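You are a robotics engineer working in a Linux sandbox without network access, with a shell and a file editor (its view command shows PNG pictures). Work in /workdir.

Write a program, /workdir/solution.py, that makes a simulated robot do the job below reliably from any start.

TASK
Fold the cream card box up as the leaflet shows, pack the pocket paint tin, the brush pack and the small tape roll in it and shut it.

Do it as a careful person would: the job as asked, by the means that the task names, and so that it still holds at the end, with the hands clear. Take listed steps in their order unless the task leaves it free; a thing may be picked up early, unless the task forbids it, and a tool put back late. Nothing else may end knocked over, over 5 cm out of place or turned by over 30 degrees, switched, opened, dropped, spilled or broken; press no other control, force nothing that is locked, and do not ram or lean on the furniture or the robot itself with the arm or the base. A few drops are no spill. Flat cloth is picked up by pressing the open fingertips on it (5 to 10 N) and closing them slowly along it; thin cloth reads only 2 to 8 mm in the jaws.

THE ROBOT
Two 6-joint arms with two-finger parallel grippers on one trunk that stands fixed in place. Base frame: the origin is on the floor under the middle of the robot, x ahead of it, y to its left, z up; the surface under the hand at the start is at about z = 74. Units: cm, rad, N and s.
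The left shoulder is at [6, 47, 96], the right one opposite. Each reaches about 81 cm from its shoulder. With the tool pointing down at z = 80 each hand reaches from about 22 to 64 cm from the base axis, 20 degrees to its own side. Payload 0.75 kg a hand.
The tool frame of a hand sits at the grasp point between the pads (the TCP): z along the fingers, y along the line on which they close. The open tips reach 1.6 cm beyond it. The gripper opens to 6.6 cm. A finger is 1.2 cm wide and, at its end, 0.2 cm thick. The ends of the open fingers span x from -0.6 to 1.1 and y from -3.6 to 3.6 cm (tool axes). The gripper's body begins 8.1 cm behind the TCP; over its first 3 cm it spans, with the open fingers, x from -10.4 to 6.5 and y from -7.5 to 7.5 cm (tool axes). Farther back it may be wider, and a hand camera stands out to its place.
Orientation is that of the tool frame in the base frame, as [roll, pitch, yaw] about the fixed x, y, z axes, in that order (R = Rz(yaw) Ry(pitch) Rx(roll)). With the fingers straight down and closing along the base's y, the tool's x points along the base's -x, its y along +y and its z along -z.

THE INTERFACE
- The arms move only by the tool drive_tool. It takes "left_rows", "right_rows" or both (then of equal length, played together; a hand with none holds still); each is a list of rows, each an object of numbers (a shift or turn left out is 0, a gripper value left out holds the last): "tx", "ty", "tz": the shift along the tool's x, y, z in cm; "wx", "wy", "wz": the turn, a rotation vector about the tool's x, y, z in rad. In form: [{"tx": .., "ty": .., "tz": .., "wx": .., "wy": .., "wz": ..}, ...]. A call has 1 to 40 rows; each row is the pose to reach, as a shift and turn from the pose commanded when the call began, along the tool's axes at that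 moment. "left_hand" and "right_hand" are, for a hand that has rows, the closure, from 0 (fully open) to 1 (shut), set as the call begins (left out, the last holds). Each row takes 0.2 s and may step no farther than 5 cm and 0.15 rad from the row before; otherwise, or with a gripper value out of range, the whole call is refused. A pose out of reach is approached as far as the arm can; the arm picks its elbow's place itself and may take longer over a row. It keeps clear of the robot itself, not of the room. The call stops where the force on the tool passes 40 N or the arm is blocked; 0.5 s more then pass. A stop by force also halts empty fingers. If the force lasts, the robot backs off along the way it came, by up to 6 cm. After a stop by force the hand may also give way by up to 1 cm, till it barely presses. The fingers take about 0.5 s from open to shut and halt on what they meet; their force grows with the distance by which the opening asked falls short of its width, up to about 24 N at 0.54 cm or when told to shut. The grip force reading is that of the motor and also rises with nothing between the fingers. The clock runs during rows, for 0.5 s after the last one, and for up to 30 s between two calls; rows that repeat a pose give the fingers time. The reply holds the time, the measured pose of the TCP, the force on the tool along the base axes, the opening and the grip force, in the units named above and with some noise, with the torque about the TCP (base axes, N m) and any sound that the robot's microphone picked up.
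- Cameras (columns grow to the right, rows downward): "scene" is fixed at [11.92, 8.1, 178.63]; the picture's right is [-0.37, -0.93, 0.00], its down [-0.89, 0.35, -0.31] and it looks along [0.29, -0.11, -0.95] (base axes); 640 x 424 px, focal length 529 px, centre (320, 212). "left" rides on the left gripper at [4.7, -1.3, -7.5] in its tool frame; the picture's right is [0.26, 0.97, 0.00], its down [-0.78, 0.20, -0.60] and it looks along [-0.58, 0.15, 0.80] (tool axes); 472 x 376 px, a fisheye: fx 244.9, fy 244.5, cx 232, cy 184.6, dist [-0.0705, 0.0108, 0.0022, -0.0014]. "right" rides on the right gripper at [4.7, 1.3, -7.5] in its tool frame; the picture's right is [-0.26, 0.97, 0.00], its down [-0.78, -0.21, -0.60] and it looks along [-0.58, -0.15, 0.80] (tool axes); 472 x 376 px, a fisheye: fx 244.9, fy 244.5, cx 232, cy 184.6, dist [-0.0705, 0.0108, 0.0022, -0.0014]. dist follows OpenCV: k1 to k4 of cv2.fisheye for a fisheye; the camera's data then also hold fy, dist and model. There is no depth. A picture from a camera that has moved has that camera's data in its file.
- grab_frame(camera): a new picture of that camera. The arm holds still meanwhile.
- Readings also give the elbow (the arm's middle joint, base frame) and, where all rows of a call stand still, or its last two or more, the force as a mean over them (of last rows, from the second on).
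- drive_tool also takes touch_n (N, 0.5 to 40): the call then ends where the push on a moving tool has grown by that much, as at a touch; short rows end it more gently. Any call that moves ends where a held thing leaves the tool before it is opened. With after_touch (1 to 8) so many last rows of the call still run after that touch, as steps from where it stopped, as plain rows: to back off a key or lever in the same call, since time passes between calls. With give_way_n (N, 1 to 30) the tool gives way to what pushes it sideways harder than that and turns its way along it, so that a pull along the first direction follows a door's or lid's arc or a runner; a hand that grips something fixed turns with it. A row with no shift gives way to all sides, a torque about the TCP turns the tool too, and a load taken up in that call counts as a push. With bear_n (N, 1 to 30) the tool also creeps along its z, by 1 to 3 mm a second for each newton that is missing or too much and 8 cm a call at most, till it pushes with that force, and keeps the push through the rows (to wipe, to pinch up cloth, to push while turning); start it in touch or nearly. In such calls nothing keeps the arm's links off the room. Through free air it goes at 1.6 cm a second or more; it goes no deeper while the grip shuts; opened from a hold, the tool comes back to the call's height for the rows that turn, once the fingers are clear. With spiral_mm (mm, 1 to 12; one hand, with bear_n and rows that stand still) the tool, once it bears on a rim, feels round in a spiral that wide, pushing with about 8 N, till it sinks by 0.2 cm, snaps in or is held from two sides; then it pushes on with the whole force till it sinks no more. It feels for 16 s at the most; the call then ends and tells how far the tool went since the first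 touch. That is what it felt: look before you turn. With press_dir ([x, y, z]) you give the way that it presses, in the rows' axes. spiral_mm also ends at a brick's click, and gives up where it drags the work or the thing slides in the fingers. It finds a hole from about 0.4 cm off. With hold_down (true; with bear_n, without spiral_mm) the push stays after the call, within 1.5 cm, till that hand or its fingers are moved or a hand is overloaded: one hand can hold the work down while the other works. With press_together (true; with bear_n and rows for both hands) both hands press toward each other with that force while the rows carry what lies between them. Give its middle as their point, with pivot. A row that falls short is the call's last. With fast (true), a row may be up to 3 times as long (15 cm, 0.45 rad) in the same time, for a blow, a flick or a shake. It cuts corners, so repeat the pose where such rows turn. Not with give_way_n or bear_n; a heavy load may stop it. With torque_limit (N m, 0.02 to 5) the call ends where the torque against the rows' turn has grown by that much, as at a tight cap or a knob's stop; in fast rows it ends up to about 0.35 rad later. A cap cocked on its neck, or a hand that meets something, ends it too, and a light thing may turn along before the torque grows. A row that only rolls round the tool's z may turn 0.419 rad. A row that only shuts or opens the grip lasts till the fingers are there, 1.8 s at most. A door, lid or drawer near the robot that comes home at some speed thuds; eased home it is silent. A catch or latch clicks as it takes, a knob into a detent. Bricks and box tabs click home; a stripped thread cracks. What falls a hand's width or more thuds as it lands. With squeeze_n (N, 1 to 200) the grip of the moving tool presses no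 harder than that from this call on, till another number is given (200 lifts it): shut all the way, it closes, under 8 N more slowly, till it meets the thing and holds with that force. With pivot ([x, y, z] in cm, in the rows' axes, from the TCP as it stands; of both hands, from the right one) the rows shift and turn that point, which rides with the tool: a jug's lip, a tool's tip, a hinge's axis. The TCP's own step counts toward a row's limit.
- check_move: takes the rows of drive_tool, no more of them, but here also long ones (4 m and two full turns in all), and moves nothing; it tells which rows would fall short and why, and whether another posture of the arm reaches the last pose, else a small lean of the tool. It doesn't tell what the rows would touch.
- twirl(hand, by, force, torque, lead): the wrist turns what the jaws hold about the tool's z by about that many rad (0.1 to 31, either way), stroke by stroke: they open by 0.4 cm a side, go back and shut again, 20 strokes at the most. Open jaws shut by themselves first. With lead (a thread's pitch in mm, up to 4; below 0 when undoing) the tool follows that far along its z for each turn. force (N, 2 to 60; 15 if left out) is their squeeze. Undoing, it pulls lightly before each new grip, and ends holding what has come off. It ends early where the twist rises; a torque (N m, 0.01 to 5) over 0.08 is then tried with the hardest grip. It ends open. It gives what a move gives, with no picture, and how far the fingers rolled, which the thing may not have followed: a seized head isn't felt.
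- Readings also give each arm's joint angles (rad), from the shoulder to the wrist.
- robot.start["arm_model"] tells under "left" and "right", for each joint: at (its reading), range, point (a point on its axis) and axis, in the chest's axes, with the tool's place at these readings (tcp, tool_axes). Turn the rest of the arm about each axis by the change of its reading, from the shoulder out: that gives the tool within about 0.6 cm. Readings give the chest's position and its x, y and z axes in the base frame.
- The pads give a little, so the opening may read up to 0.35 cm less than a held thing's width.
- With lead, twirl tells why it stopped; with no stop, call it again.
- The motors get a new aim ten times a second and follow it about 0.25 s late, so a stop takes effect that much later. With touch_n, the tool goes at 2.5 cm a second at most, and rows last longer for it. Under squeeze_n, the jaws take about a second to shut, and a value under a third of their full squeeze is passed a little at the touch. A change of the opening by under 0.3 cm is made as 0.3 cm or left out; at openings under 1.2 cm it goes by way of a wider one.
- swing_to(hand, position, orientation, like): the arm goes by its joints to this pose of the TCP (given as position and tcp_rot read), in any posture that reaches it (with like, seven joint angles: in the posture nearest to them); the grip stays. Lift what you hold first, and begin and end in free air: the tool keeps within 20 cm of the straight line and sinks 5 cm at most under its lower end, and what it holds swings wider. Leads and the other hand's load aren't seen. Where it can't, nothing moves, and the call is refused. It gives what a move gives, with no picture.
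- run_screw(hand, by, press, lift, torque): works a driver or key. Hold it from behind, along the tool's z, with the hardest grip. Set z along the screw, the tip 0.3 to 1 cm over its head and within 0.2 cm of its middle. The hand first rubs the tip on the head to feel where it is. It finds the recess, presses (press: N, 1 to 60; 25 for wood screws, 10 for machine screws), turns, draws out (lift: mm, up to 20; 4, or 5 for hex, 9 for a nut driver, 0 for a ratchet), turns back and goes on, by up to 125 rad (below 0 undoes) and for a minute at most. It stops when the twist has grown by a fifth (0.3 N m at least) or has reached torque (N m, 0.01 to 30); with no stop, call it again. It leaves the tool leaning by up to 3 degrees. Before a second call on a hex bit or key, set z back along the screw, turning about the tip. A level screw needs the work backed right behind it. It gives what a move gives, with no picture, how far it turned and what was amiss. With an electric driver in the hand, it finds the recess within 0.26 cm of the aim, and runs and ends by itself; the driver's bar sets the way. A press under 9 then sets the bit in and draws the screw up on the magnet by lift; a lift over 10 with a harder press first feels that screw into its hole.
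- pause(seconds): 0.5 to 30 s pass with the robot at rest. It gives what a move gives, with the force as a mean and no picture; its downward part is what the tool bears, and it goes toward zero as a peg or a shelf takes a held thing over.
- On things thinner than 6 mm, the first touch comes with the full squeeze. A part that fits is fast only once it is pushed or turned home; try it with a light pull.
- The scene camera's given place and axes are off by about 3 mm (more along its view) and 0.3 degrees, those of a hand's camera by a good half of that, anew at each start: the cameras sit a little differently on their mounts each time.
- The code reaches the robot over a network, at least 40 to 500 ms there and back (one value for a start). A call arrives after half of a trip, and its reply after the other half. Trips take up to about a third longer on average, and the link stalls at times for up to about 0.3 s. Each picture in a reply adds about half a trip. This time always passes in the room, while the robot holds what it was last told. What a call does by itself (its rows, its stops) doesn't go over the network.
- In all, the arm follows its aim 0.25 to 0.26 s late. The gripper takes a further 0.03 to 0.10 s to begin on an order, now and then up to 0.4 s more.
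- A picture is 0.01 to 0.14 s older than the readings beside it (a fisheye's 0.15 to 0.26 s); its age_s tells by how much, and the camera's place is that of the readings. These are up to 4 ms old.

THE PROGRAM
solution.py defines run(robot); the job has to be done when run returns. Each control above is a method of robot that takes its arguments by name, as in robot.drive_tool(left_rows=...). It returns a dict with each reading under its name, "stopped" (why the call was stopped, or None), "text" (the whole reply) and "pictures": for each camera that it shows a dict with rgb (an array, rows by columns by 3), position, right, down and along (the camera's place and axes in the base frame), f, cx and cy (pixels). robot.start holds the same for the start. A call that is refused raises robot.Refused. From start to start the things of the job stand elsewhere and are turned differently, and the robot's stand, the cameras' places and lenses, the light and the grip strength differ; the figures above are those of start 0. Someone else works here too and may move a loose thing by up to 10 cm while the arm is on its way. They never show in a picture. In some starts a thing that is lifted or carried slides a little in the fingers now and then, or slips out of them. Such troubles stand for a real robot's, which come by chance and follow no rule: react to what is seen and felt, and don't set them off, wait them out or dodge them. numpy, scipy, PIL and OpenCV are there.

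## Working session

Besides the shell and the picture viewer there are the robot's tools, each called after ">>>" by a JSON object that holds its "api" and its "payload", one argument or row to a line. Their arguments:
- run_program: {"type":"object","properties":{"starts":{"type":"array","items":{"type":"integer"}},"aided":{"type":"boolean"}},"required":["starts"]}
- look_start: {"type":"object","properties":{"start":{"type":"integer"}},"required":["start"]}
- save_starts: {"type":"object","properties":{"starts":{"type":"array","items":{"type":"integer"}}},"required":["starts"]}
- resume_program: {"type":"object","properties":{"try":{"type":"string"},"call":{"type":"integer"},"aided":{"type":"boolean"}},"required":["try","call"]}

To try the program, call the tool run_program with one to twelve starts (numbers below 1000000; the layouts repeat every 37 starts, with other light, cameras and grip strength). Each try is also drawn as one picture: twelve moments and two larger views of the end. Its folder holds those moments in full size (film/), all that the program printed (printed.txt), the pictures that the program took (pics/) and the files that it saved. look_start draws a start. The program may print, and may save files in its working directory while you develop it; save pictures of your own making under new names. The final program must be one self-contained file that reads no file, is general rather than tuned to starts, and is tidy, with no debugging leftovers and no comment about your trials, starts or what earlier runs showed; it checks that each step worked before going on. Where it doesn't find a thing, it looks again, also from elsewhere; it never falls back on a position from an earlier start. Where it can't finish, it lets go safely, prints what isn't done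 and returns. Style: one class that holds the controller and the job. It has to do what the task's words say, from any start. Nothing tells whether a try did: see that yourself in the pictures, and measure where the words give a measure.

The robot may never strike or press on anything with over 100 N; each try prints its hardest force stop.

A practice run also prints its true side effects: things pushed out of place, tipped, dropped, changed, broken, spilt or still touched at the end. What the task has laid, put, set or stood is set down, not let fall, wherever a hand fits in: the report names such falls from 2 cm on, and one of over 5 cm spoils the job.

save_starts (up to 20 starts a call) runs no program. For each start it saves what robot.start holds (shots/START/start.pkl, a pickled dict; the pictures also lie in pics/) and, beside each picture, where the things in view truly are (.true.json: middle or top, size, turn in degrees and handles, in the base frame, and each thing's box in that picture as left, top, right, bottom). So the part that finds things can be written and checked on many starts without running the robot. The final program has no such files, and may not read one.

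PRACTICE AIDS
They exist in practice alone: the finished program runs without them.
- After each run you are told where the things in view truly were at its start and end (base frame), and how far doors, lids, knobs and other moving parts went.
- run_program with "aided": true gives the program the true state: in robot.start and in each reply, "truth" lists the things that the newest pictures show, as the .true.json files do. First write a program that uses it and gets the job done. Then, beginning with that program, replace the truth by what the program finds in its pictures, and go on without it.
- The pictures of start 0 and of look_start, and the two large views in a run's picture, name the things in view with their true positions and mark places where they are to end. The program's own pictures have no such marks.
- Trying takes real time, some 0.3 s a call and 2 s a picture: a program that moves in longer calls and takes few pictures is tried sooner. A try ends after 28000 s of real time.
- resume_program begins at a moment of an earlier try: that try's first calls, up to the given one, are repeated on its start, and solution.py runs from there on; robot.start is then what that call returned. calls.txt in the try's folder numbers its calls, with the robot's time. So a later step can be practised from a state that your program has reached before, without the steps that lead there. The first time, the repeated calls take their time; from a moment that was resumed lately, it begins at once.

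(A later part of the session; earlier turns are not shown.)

```bash
cd /workdir/dev; cat p4.py p6.py; cat dv.py
```

```text
    # ---- moving things about
    def slide(self, h, path, force=10):
        """Drag what the fingertip presses on through the points of path."""
        R, z = self.goal[h][1], self.goal[h][0][2]
        way = unit((path[0] - self.goal[h][0]) * vec(1, 1, 0))
        self.shift(h, way * .1, push=(way * .35 - W) * force, rows=2)
        self.move(h, [(vec(*p[:2], z), R) for p in path], step=.7, ease=2, push=(way * .35 - W) * force)
        self.shift(h, 0, push=-force * W, rows=2)

    def presser(self, hands, spots, path, avoid=None):
        """Hand, point and attitude for pressing on one of spots (cost, u, v) and following path(point)."""
        ways = []
        for h in hands:
            balls = self.hand_balls(HANDS[h == 'left']) if avoid is None else avoid
            options = [(extra + c, [(p, R)], (h, p, R)) for extra, u, v in spots for p in [self.at(u, v, .3)] if min(p[0], path(p)[-1][0]) > self.near + 2
                       for c, R in self.attitudes(h, p)]
            ways += [(cost + 20 * max(0, 1 - self.margin(h, [(x, R) for x in path(p)], 0, balls)), (h, p, R))
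                     for cost, _, (_, p, R) in self.ranked(h, options, 0, keep=40, avoid=balls, panels=self.standing())]
        self.note('presser', round(min(w[0] for w in ways)))
        return min(ways, key=lambda w: w[0])[1]

    def turn_box(self):
        """Pin one end of the box with the right hand and swing the other round with the left."""
        yaw = np.degrees(self.x[PLACE][2])
        pins = [(0, 0, -15.5), (4, 0, -10.6)] if self.angle['front'] + abs(self.angle['inner']) < 8 else [(0, 0, 10.6)] if self.packed else [(0, 0, -3), (2, 0, 0)]
        _, pin, R = self.presser(['right'], pins, lambda p: [p])
        def path(p): return [pin + turn(W, -a) @ (p - pin) for a in np.linspace(0, yaw, 6)[1:]]
        spots = [(0, u, 10.6) for u in (-11, 11) if self.angle['far'] + self.angle['near'] < 5] + [(3, u, 25) for u in (-6, 0, 6)] + [(10, 0, 10.6)] * (pins[0][2] < -10)
        _, p, S = self.presser(['left'], spots, path, self.balls(pin, R, 0))
        self.hold('right', pin, R, 7); self.hold('left', p, S, 14)
        self.slide('left', path(self.goal['left'][0]), 14)
        self.let_go('left'); self.let_go('right')

    def drag_box(self, to):
        flat = [(0, 0, 10.6), (3, 0, 16)] + [(0, 0, v) for v in (-3, 2)] * (not self.packed) + [(1, 0, -10.6)] * bool(self.angle['front'] < 5)
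        h, p, R = self.presser(HANDS, flat, lambda p: [p + to - self.O])
        self.hold(h, p, R, 10)
        self.slide(h, [self.goal[h][0] + to - self.O])
        self.let_go(h)

    def place_box(self, x, y, slack=1.1):
        """Bring the box to a place on the table, square to its edges."""
        self.place = x, y; to = vec(x, y, self.table)
        def askew(): return abs(np.degrees(self.x[PLACE][2])) > (3.5 if self.angle['far'] < 5 else 9) * slack**.5
        for _ in range(8):
            if not askew() and np.linalg.norm(to - self.O) < slack: return
            self.step('moving the box into reach', self.turn_box if askew() else lambda: self.drag_box(to))
        if np.linalg.norm(to - self.O) > 3: raise RuntimeError('moving the box into reach')

    def box_track(self, places):
        """The outlines that the box's panels cover as it is turned square and dragged through places."""
        pin = self.at(0, -15.5); yaw = np.degrees(self.x[PLACE][2])
        poses = [(pin + turn(W, -a) @ (self.O - pin), yaw - a) for a in np.linspace(0, yaw, 4)]
        for x, y in places: poses += [(p, 0) for p in np.linspace(poses[-1][0], vec(x, y, 0), 8)]
        shapes = [(np.column_stack([p[3], np.zeros(len(p[3]))]) @ R.T + t) for n, p in PANELS.items() for R, t in [self.placed(n)]]
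        return [(shape @ turn(W, a).T + p)[:, :2] for p, a in poses for shape in shapes]

    def room_map(self, outlines):
        """A function that tells how far points on the table lie from the outlines."""
        image = np.ones((400, 400), np.uint8)
        for outline in outlines: cv2.fillPoly(image, [np.int32((outline + [0, 55]) * 4 * 16)], 0, shift=4)
        distance = cv2.distanceTransform(image, cv2.DIST_L2, 5) / 4
        return lambda points: self.sample(distance, (points + [0, 55]) * 4)

    def parking(self, name, items, room, reach, spacing):
        """The nearest pose for a thing, lying along x, that room finds clear and that keeps its distance from the other things."""
        places = np.dstack(np.meshgrid(np.arange(self.near, self.far, .5), np.arange(self.right, self.right + 22, .5))).reshape(-1, 2)
        half = SIZES[name][:2] / 2
        shape = places[:, None] + np.dstack(np.meshgrid(np.linspace(-1, 1, 7), np.linspace(-1, 1, 3))).reshape(-1, 2) * half
        others = self.room_map([footprint(n, p) for n, p in items.items() if n != name])
        fingers = places[:, None] + [[0, half[1] + 1], [0, -half[1] - 1]]
        good = ((room(shape).min(1) > 0) & (others(shape).min(1) > spacing) & (others(fingers).min(1) > 1.8) & (places - half > [self.near + .6, self.right + .6]).all(1)
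                & (np.linalg.norm(places - self.arm['right']['point'][1][:2], axis=1) < reach))
        if good.any(): return vec(*min(places[good], key=lambda p: np.linalg.norm(p - items[name][:2]) - min(p[1] - half[1] - self.right, 2)), 0)

    def plan_room(self, xs):
        """Choose where the box is folded, and the new places of the things that lie in the way."""
        plans = []
        for y in np.arange(min(3, self.right + 37.5), 18):
            pry = [footprint('tape roll', vec(xs[-1], y - 19.5, 0))]
            distance = self.room_map(self.box_track([(x, y) for x in xs]) + pry)
            for order in itertools.permutations(self.items):
                items, moves = dict(self.items), []
                for name in order:
                    outline = footprint(name, items[name])
                    if distance(np.linspace(outline, np.roll(outline, 1, 0), 6)).min() > 1.3: continue
                    items[name] = self.parking(name, items, lambda p: distance(p) - 1.9, 61, 1.3)
                    if items[name] is None: break
                    moves.append((name, items[name]))
                else: plans.append((y * 1.5 + max(y - 7, 0) * 3 + sum(4 + np.linalg.norm((p - self.items[n])[:2]) * .2 for n, p in moves), y, moves))
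            if plans and y > min(p[1] for p in plans) + 4: break
        if not plans: raise RuntimeError('there is no room to fold the box')
        return min(plans, key=lambda p: p[0])[1:]

    def look_down(self, x, y, height):
        R = upright(V); self.travel('right', self.reachable('right', vec(x, y, self.table + height), R), R, grip=6.6); self.wait(.5)
        return self.view('right')

    def find(self, name):
        """Look for a thing, first where it was seen last and then from other places."""
        posts = [(self.near + dx, self.right + dy, 16) for dx, dy in ((6, 9), (22, 8), (34, 4), (12, 22), (26, 20))]
        for i, post in enumerate([None] + posts):
            if post is None and name not in self.items:
                pose = self.spot(self.view('scene'), name)
                if pose is None: continue
                self.items[name] = pose
            x, y, z = post or (*self.items[name][:2] - [7, 0], 12)
            view = self.look_down(max(x, 22), y, z)
            poses = {n: self.spot(view, n) for n in SIZES}
            self.items.update({n: p for n, p in poses.items() if p is not None})
            if poses[name] is not None: return
        raise RuntimeError(f'the {name} is not to be seen')

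    def grasps(self, name, to, rise):
        """(cost, poses, tag) of the ways to take a thing and bring it to a pose."""
        pose, round_ = self.items[name], name == 'tape roll'
        for spin, tip, cant in itertools.product(range(0, 360, 30) if round_ else (0, 180), (0, 12, -12, 23, -23, 33, -33), (0, 6, -6)):
            G = turn(W, spin) @ lean(U, tip) @ lean(V, cant) @ upright(V)
            for change in range(-120, 121, 30) if round_ else (to[2] - pose[2] + 90) % 180 - 90 + vec(0, 180, -180):
                def poses(G=G, change=change):
                    return [(vec(*(pose + (to - pose) * t)[:2], self.table + .5 + .5 * abs(G[2, 0]) + z), turn(W, pose[2] + change * t) @ G)
                            for t, z in ((0, 0), (0, rise), (.33, rise), (.67, rise), (1, rise), (1, .3 * (rise > 4)))]
                yield abs(tip) * .4 + abs(cant) * 1.5 + abs(change) * .02, poses, (G, change)

    def fetch(self, name):
        """Slide a thing that can't be taken where it lies to a better place."""
        h, p = 'right', vec(*self.items[name][:2], self.table + SIZES[name][2])
        room = self.room_map(self.box_track([])[:len(PANELS)] + [footprint(n, x) for n, x in self.items.items() if n != name])
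        outline = footprint(name, self.items[name]); outline = np.linspace(outline, np.roll(outline, 1, 0), 5).reshape(-1, 2)
        def merit(d):
            clear = [room(outline + d[:2] * t).min() for t in np.linspace(0, 1, 8)]
            if min(clear) < min(clear[0], 1) - .1 or (outline + d[:2] < [self.near + .6, self.right + .6]).any(): return -np.inf
            return min(clear[-1], 3.5) * 3 - max(np.linalg.norm((p + d - self.arm[h]['point'][1])[:2]), 55) - np.linalg.norm(d) * .1
        d = max((heading(a) * r for a in range(0, 360, 15) for r in range(2, 17)), key=merit)
        if np.isinf(merit(d)): raise RuntimeError(f'the {name} is hemmed in')
        R = self.best(h, [(c, [(p, R), (p + d, R)], R) for c, R in self.attitudes(h, p)], 0, panels=self.standing())
        self.travel(h, p - 7 * R[:, 2], R, grip=6.6)
        p = vec(*self.confirm(name)[:2], p[2])
        self.grip(h, 0, rows=1, squeeze_n=200)
        self.press(h, p, 7); self.slide(h, [p + d], 7); self.let_go(h)

    def confirm(self, name):
        self.wait(.5)
        pose, known = self.spot(self.view('right'), name), self.items[name]
        if pose is None: raise InterruptedError(f'the {name} is not under the hand')
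        pose[2] = known[2] + (pose[2] - known[2] + 90) % 180 - 90
        self.items[name] = pose
        if np.linalg.norm((pose - known) * [1, 1, .1]) > 1.5: raise InterruptedError(f'the {name} has moved')
        return pose

    def carry(self, name, to, rise, then=np.zeros(3)):
        """Take a thing, lift it by rise, lower it at to, slide it on by then and let it go."""
        h, width = 'right', SIZES[name][1]
        opening = min(width + 1.9, 6.6)
        cost, poses, (G, change) = self.ranked(h, self.grasps(name, to, rise), width + .8, enough=.6, panels=self.standing(), items=set(self.items) - {name})[0]
        self.note('grasp', name, round(cost), np.round(G[:, 2], 2), round(change))
        if cost > 45: return self.fetch(name)
        (p, R), known = poses[0], self.items[name]
        self.travel(h, p - 7.5 * R[:, 2], R, grip=6.6, squeeze_n=200)
        pose = self.confirm(name)
        p, R = vec(*pose[:2], p[2]), turn(W, pose[2] - known[2]) @ R
        self.move(h, [(p - 3 * R[:, 2], R), (p, R)], step=.9, ease=2, grip=opening)
        self.grip(h, 0, rows=10, squeeze_n=8)
        if abs(self.gap(h) - width + .15) > .6: raise InterruptedError(f'the {name} is not in the fingers')
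        self.load = name
        self.shift(h, rise * W, step=1.5)
        self.move(h, poses[2:5], step=2., ease=2)
        if self.gap(h) < width - .8: raise InterruptedError(f'the {name} has slipped')
        self.go(h, poses[5][0] + W * .5, step=1., ease=2)
        if then.any(): self.shift(h, then, step=.6, ease=2)
        self.shift(h, -.6 * W, step=.25, push=-1. * W)
        self.load = None
        self.grip(h, min(width + .7, 6.6), squeeze_n=200)
        self.shift(h, -8 * self.goal[h][1][:, 2], step=1.5)
        self.items[name] = vec(*(to + then)[:2], to[2])

    def make_room(self, xs):
        """Put aside what lies in the box's way; gives the y at which it is to be folded."""
        for _ in range(9):
            y, moves = self.plan_room(xs)
            self.note('room', y, moves)
            if not moves: return y
            try: self.carry(*moves[0], 2.4)
            except InterruptedError as why: self.back_off(why)
            self.find(moves[0][0])
        raise RuntimeError('making room for the box')

    def lies_packed(self, name):
        x, y, yaw = self.items[name]; u, v = ((footprint(name, self.items[name]) - self.O[:2]) @ self.B[:2, :2]).T
        return np.abs(u).max() < 7.2 and v.min() > -6.9 and v.max() < 7.4

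    def pack(self, name):
        def put():
            u, v, yaw = BERTHS[name]; short = 2 * (name == 'brush pack')
            self.carry(name, vec(*self.at(u, v - short)[:2], yaw + np.degrees(self.x[PLACE][2])), 6, self.B[:, 1] * short)
        self.find(name)
        self.attempt(f'packing the {name}', lambda: self.lies_packed(name), put, 6, lambda: (self.survey(), self.find(name)))
        self.packed.append(name)


    # ---- the job
    def look(self, h, *names): self.view(h)

    def survey(self, *names):
        for h in sorted(HANDS, key=lambda h: self.goal[h][0][2], reverse=True): self.park(h)
        self.wait(.5)
        return [self.view(n) for n in ('scene', *HANDS)]

    def back_off(self, why):
        """Set down what is held, and draw both hands back along their fingers."""
        self.note('BACK OFF', why)
        load, self.load = self.load, None
        for h in HANDS[::-1]:
            try:
                if load and h == 'right' and self.gap(h) > 1: self.go(h, vec(*self.goal[h][0][:2], self.table + 1), step=.5, touch_n=12)
            except InterruptedError: pass
            try:
                if self.goal[h][0][2] > self.table + 25: continue
                if self.gap(h) > .15: self.shift(h, 0, grip=self.gap(h) + 1.2, rows=4, squeeze_n=200)
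                self.shift(h, -3 * self.goal[h][1][:, 2] + 4 * W, step=1.)
            except InterruptedError: pass

    def step(self, what, act, check=None):
        self.note('==', what)
        try: act()
        except InterruptedError as why: self.back_off(why)
        (check or self.survey)()

    def attempt(self, what, done, act, tries=4, check=None):
        """Act and look until a step is done."""
        for _ in range(tries):
            if done(): return
            self.place_box(*self.place, 2.2)
            self.step(what, act, check)
        if not done(): raise RuntimeError(what)

    def crease(self, name, fold, over, least):
        """Bend a panel over by more each time, until it stays at the least angle."""
        def act():
            nonlocal over
            if self.angle[name] > .6 * least: over = min(over + (least + 4 - self.angle[name]), 176)
            fold(name, over)
        self.attempt(f'folding the {name} panel', lambda: self.angle[name] > least, act, check=lambda: self.survey(name))

    def get_bearings(self):
        self.near, self.far, self.right = self.O[0] - 12, self.O[0] + 14, self.O[1] - 29
        views = [self.look_down(x, self.O[1] - dy, 18) for x, dy in ((40, 30), (24, 24))] + self.survey()
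        for _ in range(2): self.measure_table(views)
        for view in views[::-1]:
            poses = {n: self.spot(view, n) for n in SIZES}
            self.items.update({n: p for n, p in poses.items() if p is not None})
        for name in SIZES:
            if name not in self.items: self.find(name)
        self.out, self.home, self.low = max(self.near + 16.8, 40.3), max(self.near + 10, 40), max(self.near + 10, 38)

    def fold_walls(self):
        y = self.make_room((self.low, self.out, self.home))
        self.survey()
        for side, x in (('far', self.low), ('near', self.out)):
            self.place_box(x, y)
            self.crease(side, self.fold_side, 157, 88)

    def fold_ears(self):
        y = self.O[1]
        self.place_box(self.home, y)
        for name in HINGES:
            if name.endswith(' ear'): self.crease(name, self.fold_ear, *((148, 66) if 'front' in name else (167, 88.5)))
        self.place_box(self.low, y)

    def fold_front(self):
        def locked(): return self.angle['front'] > 82 and self.angle['rim'] + self.angle['inner'] > 168
        def act():
            for side in ('near', 'far'):
                if self.angle[side] < 87 and righted.count(side) < 2:
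                    righted.append(side)
                    return self.right_side(side)
            self.roll_in() if self.angle['front'] > 35 else self.raise_front()
        righted = []
        self.attempt('folding the front wall', locked, act, 10, lambda: self.survey('near', 'far', 'front'))

    def pack_all(self):
        for name in SIZES: self.find(name)
        clear = [y + 11.8 for name, pose in self.items.items() for x, y in footprint(name, pose) if abs(x - self.low) < 13]
        self.place_box(self.low, min(max(self.right + 10.5, -7, *clear), self.O[1]))
        for name in SIZES: self.pack(name)

    def fold_lid(self):
        y = max(self.right + 9.5, -7)
        self.place_box(max(self.near + 15.6, 39.5), y)
        for name in ('near wing', 'far wing'): self.crease(name, self.fold_wing, 160, 89)
        self.place_box(self.low, y)
        self.crease('flap', self.fold_flap, 114, 52)

    def shut_lid(self):
        def act(): self.raise_lid(); self.tuck()
        self.attempt('shutting the lid', lambda: self.angle['back'] > 83 and self.angle['back'] + self.angle['lid'] > 175, act, 4, lambda: self.survey('back'))
"""development wrapper: truth, log, resume"""
import os,pickle,json,glob
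from job import *
import job
np.set_printoptions(precision=2,suppress=True,linewidth=220)
NAMES={'left side':'near','right side':'far','front wall':'front','wall top':'rim','inner wall':'inner','back wall':'back','lid':'lid','lid flap':'flap',
 'left front ear':'near front ear','left back ear':'near back ear','right front ear':'far front ear','right back ear':'far back ear','left lid wing':'near wing','right lid wing':'far wing'}
SH={'near':'N','far':'F','front':'fr','rim':'rim','inner':'in','back':'bk','lid':'lid','flap':'flap','near front ear':'nf','near back ear':'nb','far front ear':'ff','far back ear':'fb','near wing':'nw','far wing':'fw'}
TN={'paint tin':'pocket paint tin','brush pack':'brush pack','tape roll':'small tape roll'}
ALL='begin get_bearings fold_walls fold_ears fold_front pack_all fold_lid shut_lid'
class Dev(Packer):
    digits=None
    def __init__(s,robot,resume=None):
        s.f=open('log.txt','w'); os.makedirs('st',exist_ok=True); s.quiet=False
        if resume:
            d=glob.glob('/workdir/runs/%03d_*'%resume[0])[0]
            s.__dict__.update(pickle.load(open(f'{d}/st/{resume[1]}.pkl','rb'))); s.robot=robot; s.last.update(robot.start)
            for k,v in dict(items={},packed=[],load=None,heard='',astray=set(),norm={}).items(): s.__dict__.setdefault(k,v)
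        else:
            s.n=0; s.true={}; s.shown={}; super().__init__(robot)
        s.tag=''; s.take()
    def note(s,*a): print('   ',*[x for x in a],file=s.f,flush=True)
    def take(s):
        for t in s.last.get('truth',[]):
            n=t['name'].replace('cream card box ',''); s.true[NAMES.get(n,n)]=t
    def box(s):
        b=s.true['cream card box']; s.x[PLACE]=*b['centre'][:2],np.radians(b['yaw'])
        for i,n in enumerate(HINGES):
            if n in s.true: s.x[FOLDS.start+i]=np.radians(s.true[n]['now'])
    def state(s,full=False):
        if full: s.shown={}
        now={SH[n]:round(t['now'],s.digits) for n,t in s.true.items() if n in SH}
        b=s.true.get('cream card box')
        if b: now['B']=f"{b['centre'][0]},{b['centre'][1]},{b['centre'][2]-74.1:.1f}/{b['yaw']:.0f}/{b['tilt']}"
        out=' '.join(f'{k}={v}' for k,v in now.items() if s.shown.get(k,0)!=v); s.shown=now; return out
    def save(s):
        pickle.dump({k:v for k,v in s.__dict__.items() if k not in('robot','f','last')}|{'last':{k:v for k,v in s.last.items() if k!='pictures'}},open(f'st/{s.n}.pkl','wb'))
    def call(s,name,**a):
        r=super().call(name,**a); s.n+=1; s.take()
        m=f'#{s.n} {s.tag}'; s.tag=''
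        for h in HANDS:
            if h+'_rows' in a:
                p,R=s.tip(h); B=s.B; O=s.O; f=lambda x:','.join('%.1f'%y for y in x)
                m+=f" {h[0]} {f(B.T@(p-O))} e{f(B.T@(p-s.goal[h][0]))} F{','.join('%.0f'%y for y in B.T@r[h+'_force'])} g{s.gap(h):.1f}"
        if name=='grab_frame':
            c=r['pictures'][a['camera']]; m+=' pic '+a['camera']
            cv2.imwrite(f"p{s.n:03d}{a['camera'][0]}.png",c['rgb'][:,:,::-1] if a['camera']=='scene' else c['rgb'][::-1,::-1,::-1])
        extra=[l[:130] for l in r['text'].split('\n') if not l.startswith(('t:','stops so','left_','right_','chest','left joints','right joints','taken'))]
        st=s.state()
        if not s.quiet or st or extra: print(m,'|',st,*extra,file=s.f,flush=True)
        s.save(); return r
    def move(s,*a,**k):
        r=super().move(*a,**k); s.save(); return r
    def pic(s,cam): return s.call('grab_frame',camera=cam)['pictures'][cam]
    def wait(s,t): s.tag='wait'; s.call('pause',seconds=t)
    def look(s,h,*n):
        s.wait(.5); s.view(h); O=s.O; s.box()
        if np.linalg.norm(O-s.O)>2.5: raise InterruptedError('the box has moved')
    def survey(s,*n):
        s.tag='SURVEY'; v=super().survey(*n); s.box(); s.note('STATE',s.state(True)); return v
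    def spot(s,v,name):
        p=super().spot(v,name); t=s.true.get(TN[name])
        if p is not None and t: s.note('spot',name,v['name'],np.round(p,1),'err',np.round(p[:2]-t['centre'][:2],1),round((p[2]-t['yaw']+90)%180-90) if name[0]!='t' else '', 'tilt',t['tilt']) if np.hypot(*(p[:2]-t['centre'][:2]))>.3 or t['tilt']>2 else 0
        return p
    def go_on(s,steps):
        try:
            for n in steps.split(): s.note('#####',n,s.n); s.save(); getattr(s,n)()
            print('DONE')
        except RuntimeError as e: print('FAILED',e); s.note('FAILED',e)
        print(s.state(True))
    def view(s,name,picture=None):
        v=super().view(name,picture)
        if picture is None: pickle.dump(({k:x for k,x in v.items() if k not in('shade','warmth')},s.x,s.P,s.true),open(f'v{s.n:03d}{name[0]}.pkl','wb'))
        return v
    def begin(s):
        s.box(); s.quiet=True; s.park('left'); s.park('right'); s.view('scene'); s.doubt(PLACE,(.04,.04,.005))
        for h in HANDS: s.calibrate(h); s.note(np.degrees(s.x[JOINTS[h]]),s.x[SEAT[h]][:3],s.bias[h]*1e3)
        s.quiet=False; s.wait(.5)
```

```bash
cd /workdir/dev; cat p5.py
```

```text
    # ---- folding
    def hinge(self, name, along):
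        """A point on a flat-lying panel's hinge, and the panel's outward direction, in the base frame."""
        _, (u, v), out, _ = PANELS[name]
        return self.at(*(vec(u, along, .15) if out[0] else vec(along, v, .15))), self.B @ out

    @staticmethod
    def pad(p, R, out, gap, finger=1):
        """The pose that puts the end of the outer (1) or inner (-1) finger at p."""
        return p - R[:, 1] * np.sign(R[:, 1] @ out) * finger * gap / 2, R

    def pad_now(self, h, out, finger=1):
        p, R = self.tip(h)
        return p + R[:, 1] * np.sign(R[:, 1] @ out) * finger * self.gap(h) / 2

    @staticmethod
    def arc(pivot, out, radius, deg, off=0.):
        return pivot + (radius * cosd(deg) + off * sind(deg)) * out + (radius * sind(deg) - off * cosd(deg)) * W

    def pry(self, h, name, along, width, R, force=14):
        """Press a fingertip against the flat panel's edge, so that it drags the edge up along its arc."""
        pivot, out = self.hinge(name, along)
        edge = pivot + out * width; edge[2] = self.table
        self.go(h, *self.pad(edge + out * .8 + W * 1.5, R, out, 6.6), step=1.5, ease=2)
        self.go(h, *self.pad(edge + out * .7 + W * (.5 * abs(R[2, 0]) + .1), R, out, 6.6), step=.4, push=-5 * W)
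        edge[2] = self.pad_now(h, out)[2]
        self.go(h, *self.pad(edge + out * .1, R, out, 6.6), step=.3, push=-4 * W - 5 * out)
        self.shift(h, 0, push=-force * out - 3 * W, rows=5)
        pivot = self.pad_now(h, out) - out * width
        self.goal[h] = self.tip(h)[0], R
        for marks, push in (((4, 10, 16, 21), force), ((27, 33), force - 3), ((40, 48), force - 7)):
            self.move(h, [self.pad(self.arc(pivot, out, width, a), R, out, 6.6) for a in marks], step=.3, push=-push * out)
            self.wait(2.5)
        self.move(h, [self.pad(pivot + out * a + W * z, R, out, 6.6) for a, z in ((width, 3), (width + 1, 3))], step=.8)

    def pry_options(self, name, width, alongs, sweep, hands=HANDS, aside=4.):
        """The ways to pry a panel up at one place on its edge and then, nearer the hand's own side, lead the pad through sweep."""
        work = {h: [] for h in hands}
        for h, along, sideways, flip in itertools.product(hands, alongs, (0, 10, 20, 30, 38, -10, -20, -30), (1, -1)):
            pivot, out = self.hinge(name, along)
            side = np.cross(W, out); side *= np.sign(side @ self.toward(h, pivot))
            R = lean(out, 7) @ lean(side, sideways) @ upright(out * flip)
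            then = np.clip(along + aside * np.sign(side @ (self.hinge(name, along + 1)[0] - pivot)), min(alongs), max(alongs))
            poses = [(*self.pad(pivot + out * a + W * z, R, out, 6.6), 6.6) for a, z in ((width + .8, 0), (width * .6, width * .7))]
            poses += [(*self.pad(self.hinge(name, then)[0] + out * a + W * z, R, out, 3.3), 3.3) for a, z in [(width + .8, .4)] + sweep]
            work[h].append((abs(sideways - 10) * .7 + abs(along - np.mean(alongs)) * .5, poses, (along, then, R, sideways)))
        return work

    def scoop(self, h, pivot, out, width, R):
        """Get behind a panel that has been pried up, and carry its edge along on the pad."""
        self.move(h, [self.pad(pivot + out * (width + 1) + W * z, R, out, 3.3) for z in (6, .7)], step=1.5, grip=3.3)
        self.move(h, [self.pad(self.arc(pivot, out, width, a) - out * .2 - W * z, R, out, 3.3) for a, z in ((20, 1.1), (35, 1.4), (50, 1.5), (65, 1.5))], step=.6, push=-2 * out)

    def start_fold(self, name, width, alongs, sweep, holds, **options):
        """Hold the card, and get the other hand's finger behind a panel; gives both hands, the hinge and the finger's attitude."""
        h, (along, then, R, *info), other, hold = self.team(self.pry_options(name, width, alongs, sweep, **options), 6.6, lambda tag: holds(tag[0]))
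        self.note(name, along, then, info)
        self.park(h); self.hold(other, *hold)
        self.shift(other, 0, push=-20 * W + 6 * self.hinge(name, along)[1])
        for force in (14, 14, 17, 17, 0):
            pivot, out = self.hinge(name, along)
            self.travel(h, *self.pad(pivot + out * (width + 2) + 7 * W, R, out, 6.6), grip=6.6, height=7, squeeze_n=200)
            self.look(h, name)
            if self.angle[name] + sum(self.angle[n] for n in ('rim', 'front') if name == 'inner') > 12: break
            if not force: raise InterruptedError(f'the {name} panel stays flat')
            self.pry(h, name, along, width, R, force)
        pivot, out = self.hinge(name, then)
        self.scoop(h, pivot, out, width, R)
        return h, other, pivot, out, R

    def fold(self, name, width, to, alongs, holds, force=3):
        """Raise a flat panel and bend it far enough over for it to stay standing."""
        r = width - 1.1
        h, other, pivot, out, R = self.start_fold(name, width, alongs, [(0, r), (r * cosd(to), r * sind(to))], holds)
        def reach(r, a, off=0): return self.pad(self.arc(pivot, out, r, a, off), R, out, 3.3)
        self.move(h, [reach(r, a, .2) for a in np.linspace(85, min(to, 144), 5)], step=.8, push=-3 * W * (to > 120))
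        for _ in range(8):
            self.wait(2)
            d = self.pad_now(h, out) - pivot; bent = np.degrees(np.arctan2(d[2], d @ out)) % 360 + 4
            self.note('bent', round(bent))
            if bent > to - 2: break
            self.move(h, [reach(r, min(bent + 12, to + 4), .2)], step=.4, rows=2, push=-force * W * (to > 120))
        self.wait(2)
        self.move(h, [reach(r + .2, a, .4) for a in np.linspace(to - 20, to * .6 - 28, 4)], step=1.5)
        self.park(h); self.let_go(other)

    def wall_point(self, u, front, roll, r):
        """A point on the inner wall's outer face when the front wall stands at front and the inner wall is rolled over by roll."""
        M, t = self.placed('inner', dict(self.angle, front=front, rim=roll * .15, inner=roll * .85))
        return self.at(*(M @ vec(u, -13.76 - r, -.1) + t))

    def raise_front(self):
        """Stand the front wall up and break the crease of the inner wall."""
        sweep = [(0, 1.5), (-4, 5.5), (-8.5, 6)]
        h, other, _, out, R = self.start_fold('inner', 4.64, (-2, 0, 2), sweep, self.base_spots, hands=('right',), aside=0)
        u = (self.B.T @ (self.goal[h][0] - self.O))[0]
        def lead(*marks, **options): self.move(h, [self.pad(self.wall_point(u, *a), R, out, 3.3) for a in marks], **options)
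        lead((15, 62, 3.2), (30, 60, 3), (45, 60, 2.8), (60, 60, 2.6), (75, 65, 2.6), (90, 70, 2.6), (90, 90, 2.6), (90, 115, 2.8), step=.8)
        self.wait(4)
        lead((88, 70, 3), (60, 60, 3), (40, 55, 3), step=1.5)
        self.shift(h, 3 * W + out * 2)
        self.park(h); self.let_go(other)

    @staticmethod
    def base_spots(_): return [(c, 0, v) for c, v in ((0, 3.5), (1, 1.5), (2, 5.5), (2, -.5))]

    def roll_in(self, h='right', other='left'):
        """Comb the inner wall down with the open jaws, pinch the double wall, and press its ridge till the tabs click."""
        out = -self.B[:, 1]
        def pinch(u, R): return self.at(u, -7.75, 1.3), R
        work = {h: [(c * .5 + abs(u), [(self.at(u, -15, 7), lean(out, 10) @ R, 4.4), (self.at(u, -6.5, 5), lean(out, 10) @ R, 4.4), (*pinch(u, R), 1.5)], (u, R))
                    for u in (0, -1.5) for c, R in self.squared(out, (0, 8, 16, 24))]}
        _, (u, R), _, hold = self.team(work, 4.4, self.base_spots)
        presses = [(abs(way) * .05 + abs(deg - 38) * .3 + abs(abs(w) - 6), [(self.at(w, -7.65, 5.3), S), (self.at(w, -7.65, 5.3) - 5 * S[:, 2], S)], (w, S))
                   for w in (-7, -6, -5, 5, 6, 7) for deg in (28, 35, 42) for way in range(-60, 91, 15) for flip in (1, -1)
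                   for S in [lean(turn(W, way) @ -out, deg) @ upright(self.B[:, 0] * flip)]]
        w, S = self.best(other, presses, 0, avoid=self.balls(*pinch(u, R), 1.5), panels=['near', 'far']); self.note('ridge', u, w, np.round(self.B.T @ S[:, 2], 2), np.round(self.B.T @ R[:, 2], 2))
        self.park(h); self.hold(other, *hold)
        def lead(p, gap, tilt): return self.pad(p, lean(out, tilt) @ R, out, gap, -1)
        self.travel(h, *lead(self.at(u, -16, 10), 4.4, 10), grip=6.6, squeeze_n=200)
        self.look(h, 'front')
        front, roll = self.angle['front'], self.angle['rim'] + self.angle['inner']
        marks = [(f, max(roll, r), 2.8) for f, r in ((front, 0), (front + 15, 50), (80, 62), (88, 75))] + [(89, max(roll + 8, 92), 3.2)]
        self.move(h, [lead(self.wall_point(u, *marks[0]) + out * 1.5 + W * .7, 4.4, 10)], grip=4.4, step=1.5)
        self.move(h, [lead(self.wall_point(u, *m), 4.4, 10) for m in marks], step=.8)
        for roll, tilt in ((108, 10), (122, 10), (134, 8), (145, 6), (156, 3), (168, 0)):
            if roll < marks[-1][1]: continue
            p = self.wall_point(u, 90, roll, 3.3); gap = max((self.at(u, -8.45) - p) @ out / cosd(tilt), 1.5)
            self.move(h, [lead(p, gap, tilt)], grip=gap, rows=4, step=.5, push=-3 * W)
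        self.go(h, *pinch(u, R), step=.4)
        self.grip(h, 0, rows=6, squeeze_n=12); self.grip(h, 0, squeeze_n=3)
        self.note('pinch', self.gap(h))
        if not .5 < self.gap(h) < 1.6: raise InterruptedError('the double wall is not in the fingers')
        self.let_go(other)
        p, _ = self.tip(h); ridge = self.at(w, (self.B.T @ (p - self.O))[1] + .08, 5.3)
        self.travel(other, ridge + 3 * W, S, grip=0); self.go(other, ridge + .9 * W, step=.6)
        self.heard = ''
        for force, squeeze in ((8, 0), (16, 0), (21, 0), (21, 8), (24, 2), (27, 12), (27, 2)):
            if squeeze: self.grip(h, 0, rows=6, squeeze_n=squeeze)
            self.go(other, ridge, push=-force * W, rows=5); self.wait(1)
            if 'click' in self.heard or self.tip(other)[0][2] < ridge[2] - 1: break
        self.grip(h, 1.3, rows=6)
        self.go(other, ridge - .15 * W, push=-20 * W, rows=5); self.wait(2)
        self.grip(h, 3, squeeze_n=200)
        self.go(other, ridge + 3 * W, step=.6); self.shift(h, 7 * W)

    def wait(self, seconds): self.call('pause', seconds=seconds)

    def fold_side(self, name, to):
        s = PANELS[name][2][0]
        self.fold(name, 4.95, to, (-5.5, -3, 0, 3, 5.5), lambda v: [(c, -s * u, v) for c, u in ((0, 3), (1, 5), (0, 1), (1, -1))], 8)

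    def right_side(self, name):
        """Push a side upright again; the crease's friction keeps it there."""
        s = PANELS[name][2][0]
        def touch(a, v, R):
            M, t = self.placed(name, dict(self.angle, **{name: a}))
            return self.at(*(M @ vec(s * 13.6, v, -.7) + t)) + 1.4 * R[:, 2], R
        first = self.angle[name] - 18
        work = {h: [(c, [touch(a, v, R) for a in (first, 95)], (v, R)) for v in (-4, 0, 4) for c, R in self.attitudes(h, self.at(s * 9, v), (0, 12, 24, 32))] for h in HANDS}
        h, (v, R), other, hold = self.team(work, 0, self.any_spots)
        self.park(h); self.hold(other, *hold, force=15)
        self.travel(h, *touch(first, v, R), grip=0)
        self.move(h, [touch(95, v, R)], step=.4, push=-2 * s * self.B[:, 0])
        self.wait(2)
        self.move(h, [touch(70, v, R)], step=.5)
        self.park(h); self.let_go(other)

    def any_spots(self, _):
        return [(0, u, v) for u in (-4, 0, 4) for v in (-4, 0, 4)] + [(14, 0, 10.5), (25, 0, 16)] + [(14, 0, -10.5), (25, 0, -16)] * bool(self.angle['front'] < 5)

    def fold_ear(self, name, to):
        side, (_, v), out, _ = PANELS[name]
        s = PANELS[side][2][0]
        def touch(a, R):
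            """The pose in which the shut fingers just touch the ear's outer face when it is turned by a."""
            M, t = self.placed(name, dict(self.angle, **{side: max(self.angle[side], 82), name: a}))
            p, normal = self.at(*(M @ vec(s * 12.6, v + out[1] * 4.2, 0) + t)), self.B @ M @ -W
            p = p + R[:, 2] * (p[2] - self.table - np.interp(a, (0, 90, 160), (.9, 3, 1.4))) / -R[2, 2]
            finger = self.balls(p, R, 0)[[0, 1, 2, 5, 6, 7]]
            return p - normal * ((finger[:, :3] - self.at(*(M @ vec(s * 11, v, 0) + t))) @ normal - finger[:, 3] * .8).min(), R
        def sweep(R, angles): return [touch(a, R) for a in angles]
        corner = self.at(s * 9, v + 4 * out[1])
        first = self.angle[name] - 20
        work = {h: [(c, lambda R=R: sweep(R, np.linspace(first, to - 20, 4)), R) for c, R in self.attitudes(h, corner, (0, 12, 24, 32))] for h in HANDS}
        h, R, other, hold = self.team(work, 0, self.any_spots, clear=[side])
        self.note(name, np.round(self.B.T @ R[:, 1:], 2).T.tolist())
        self.park(h); self.hold(other, *hold, force=15)
        self.travel(h, *touch(first, R), grip=0)
        self.move(h, sweep(R, np.linspace(first, to, 14)[1:]), step=1)
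        self.wait(4)
        self.move(h, sweep(R, np.linspace(to - 20, 65, 4)), step=1.5)
        self.park(h); self.let_go(other)

    def fold_wing(self, name, to):
        s = PANELS[name][2][0]
        self.fold(name, 4.13, to, (20, 22.3, 24.5), lambda v: [(abs(w - v) * 2 + c, -s * u, w) for w in (15, 17.5, 20, 22, 24) for c, u in ((0, 3), (0, 5), (1, 0))])

    def fold_flap(self, name, to):
        self.fold('flap', 4.18, to, (-4, 0, 4), lambda u: [(c + abs(w - u) * .5, w, v) for c, v in ((0, 23), (2, 21), (5, 19)) for w in (-5, -2.5, 0, 2.5, 5)])

    def lid_point(self, back, lid, r, inside=0.):
        M, t = self.placed('lid', dict(self.angle, back=back, lid=lid))
        return self.at(*(M @ vec(0, 13.06 + r, inside) + t))

    def best(self, h, options, gap, **room):
        cost, _, tag = self.ranked(h, options, gap, **room)[0]
        self.note('best', h, round(cost))
        return tag

    def squared(self, out, sideways=(0, 10, 20, 30)):
        """(cost, R) of the ways the jaws may close along out."""
        side = np.cross(W, out)
        return [(abs(deg), lean(side, deg) @ upright(out * flip)) for flip in (1, -1) for deg in sorted({*sideways, *(-d for d in sideways)})]

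    def flap_point(self, back, lid, flap, r, inside=0.):
        M, t = self.placed('flap', dict(self.angle, back=back, lid=lid, flap=flap))
        return self.at(*(M @ vec(0, 28.4 + r, inside) + t))

    def lift_lid(self, h, to=52):
        out, flap = self.B[:, 1], self.angle['flap']
        def held(back, R):
            lid, bend = min(back / 4, 9), flap + 6 - back * .35
            return self.flap_point(back, lid, bend, 2.2, .15), lean(out, 90 - back - lid - bend) @ R
        R = self.best(h, [(c, [held(0, R), held(to, R)], R) for c, R in self.squared(out, (0,))], 3)
        p, S = held(0, R)
        self.travel(h, p - 4 * S[:, 2], S, grip=3)
        self.go(h, p, step=1.5, ease=2)
        self.grip(h, 0, rows=8, squeeze_n=9)
        self.move(h, [held(a, R) for a in np.linspace(0, to, 7)[1:]], step=1.2, push=2 * W)
        self.wait(4)
        self.move(h, [held(a, R) for a in (38, 24)], step=1.5)
        self.grip(h, 4, squeeze_n=200)
        self.shift(h, -6 * self.goal[h][1][:, 2])

    def raise_lid(self, h='left', other='right'):
        out = self.B[:, 1]
        def behind(back, lid, r):
            slope = max(back + lid, 78)
            return self.lid_point(back, lid, 15.3) - (out * cosd(slope) + W * sind(slope)) * (15.3 - r) + out * .2
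        rest = self.at(0, -6.9, 4.75)
        S = self.best(other, [(c, [(rest, lean(out, -40) @ R)], lean(out, -40) @ R) for c, R in self.squared(out)], 0)
        self.travel(other, rest + 2 * W, S, grip=0)
        self.go(other, rest + .5 * W, step=.6); self.go(other, rest, step=.3, push=-14 * W)
        self.lift_lid(h); self.look(h)
        R = self.best(h, [(c, [(p, lean(out, 42) @ R) for p in (self.at(0, 30, 1.5), behind(88, 12, 12), self.at(0, 4, 5))], lean(out, 42) @ R) for c, R in self.squared(out)], 0)
        self.travel(h, self.at(0, 33, 3), R, grip=0)
        def lead(*marks, **options): self.move(h, [(p + W * max(0, self.table + .6 - p[2]), R) for p in (behind(*m) for m in marks)], **options)
        self.go(h, self.at(0, 31, .8))
        for m in ((10, 0, 12), (24, 0, 11), (36, 7, 11), (50, 10, 11), (64, 12, 11.5), (78, 12, 12.3), (88, 12, 8), (90, 20, 5), (90, 35, 4)): lead(m, step=1.2)
        lead((90, 45, 4), (90, 55, 4), step=.4, push=-3 * out - 3 * W)
        self.let_go(other); self.shift(other, -5 * out + W)
        lead((90, 68, 4), step=.3, push=-2 * out - 4 * W)

    def tuck(self, h='right', other='left'):
        out = self.B[:, 1]
        def straddle(lid, flap, R, gap=None):
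            a, b = self.lid_point(88, lid, 12.6), self.flap_point(88, lid, flap, 2.4)
            d = a - b
            return (a + b) / 2, lean(out, -np.degrees(np.arctan2(d[2], d @ out))) @ R, np.linalg.norm(d)
        R = self.best(h, [(c, [straddle(a, 108, R) for a in (60, 80)], R) for c, R in self.squared(out, (0,))], 4)
        self.look(h)
        lid = self.angle['lid'] + self.angle['back'] - 88
        p, S, g = straddle(lid, 60, R)
        self.travel(h, p - 4 * S[:, 2], S, grip=5, height=16)
        self.go(h, p, step=1, ease=2)
        self.view('scene')
        for a, f in ((max(lid, 66), 80), (max(lid, 68), 108), (73, 108), (77, 108), (81, 108)):
            p, S, g = straddle(a, f, R)
            self.go(h, p, S, grip=g, rows=5, step=.4)
        self.view(h)
        for a, deg, g in ((82, 12, g), (84, 0, 6), (88, 0, 6), (93, 0, 6)):
            S = lean(out, -deg) @ R
            self.move(h, [self.pad(self.lid_point(89, a, 12.6), S, out, g)], grip=g, rows=4, step=.4, push=-(a - 80) * W)
        self.wait(2)
        self.shift(other, 5 * W + 5 * out)
        self.shift(h, 1.5 * W, step=.3); self.shift(h, 8 * W); self.wait(5)
```

```bash
cd /workdir; ls; ls runs | tail -20; ls runs/046_start13 | head -20; cat dev/lq dev/ls_ dev/show.py; ls shots | head -30
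```

```text
dev
pics
runs
shots
solution.py
start0
032_start13
033_start13
034_start13
035_start13
036_start13
037_start13
038_start13
039_start13
040_start13
041_start13
042_start13
043_start13
044_start13
045_start13
045_start3
045_start5
046_start10
046_start13
046_start3
046_start5
calls.txt
film
film.png
log.txt
p003s.png
p007l.png
p011l.png
p015l.png
p019l.png
p023l.png
p027l.png
p031l.png
p040r.png
p044r.png
p048r.png
p052r.png
p056r.png
p060r.png
p064r.png
p072r.png
#!/bin/bash
# condensed log: notes and lines where something changed. usage: lq [run] [from] [to]
d=$(ls -d /workdir/runs/${1:-[0-9]}* | tail -1); [ -d /workdir/runs/$1 -a -n "$1" ] && d=/workdir/runs/$1; echo $d
sed 's/np.float64//g; s/\.0\b//g' $d/log.txt | awk -v a=${2:-0} -v b=${3:-99999} '/^#[0-9]/{n=substr($1,2)+0} n>=a&&n<=b' | grep -v '| *$' | grep -v '| B=[^ ]*$' | grep -v '^ *trim\|^ *see .*[0-9] $' | cut -c1-${W:-170}
#!/bin/bash
# steps only
for d in /workdir/runs/${1}*; do echo $d; sed 's/np.float64//g; s/\.0\b//g' $d/log.txt | awk '/^#[0-9]/{n=substr($1,2)+0} /==|STATE|BACK OFF|FAILED|gauge|#####/{ if($1=="STATE"){s="";for(i=2;i<=NF;i++){split($i,a,"=");if(v[a[1]]!=a[2])s=s" "$i;v[a[1]]=a[2]}; printf " ->%s", s} else if($1=="=="){$1=""; printf "\n%d%s", n, $0} else if($1=="#####") printf " [%s]", $2; else {$1=$1; printf " {%s}", substr($0,1,70)} }'; echo; done | sed 's/folding the //; s/ panel//; s/moving the box into reach/move/'
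import sys,glob,cv2,numpy as np
d=sorted(glob.glob('/workdir/runs/0*')+glob.glob('/workdir/runs/1*'))[-1]
a=sys.argv[1:]
if a and a[0].startswith('@'): d=glob.glob('/workdir/runs/'+a.pop(0)[1:]+'*')[0]
fs=sorted(glob.glob(d+'/p[0-9]*.png'))
if a: fs=[f for f in fs if any(f.split('/')[-1][1:-4].lstrip('0').rstrip('lrs')==x or f[-5]==x for x in a)]
ims=[]
for f in fs[:16]:
    im=cv2.imread(f)
    if f[-5]=='s': im=cv2.resize(im[60:310,130:444],(472,376),interpolation=cv2.INTER_CUBIC)
    cv2.putText(im,f.split('/')[-1][1:-4],(3,20),0,.7,(0,255,255),2); ims.append(im)
n=min(len(ims),4 if len(ims)>6 else 3)
while len(ims)%n: ims.append(ims[0]*0)
cv2.imwrite('/workdir/dev/a.png',np.vstack([np.hstack(ims[i:i+n]) for i in range(0,len(ims),n)]))
0
1
10
11
12
13
14
15
16
17
18
19
2
3
4
5
6
7
8
9
```

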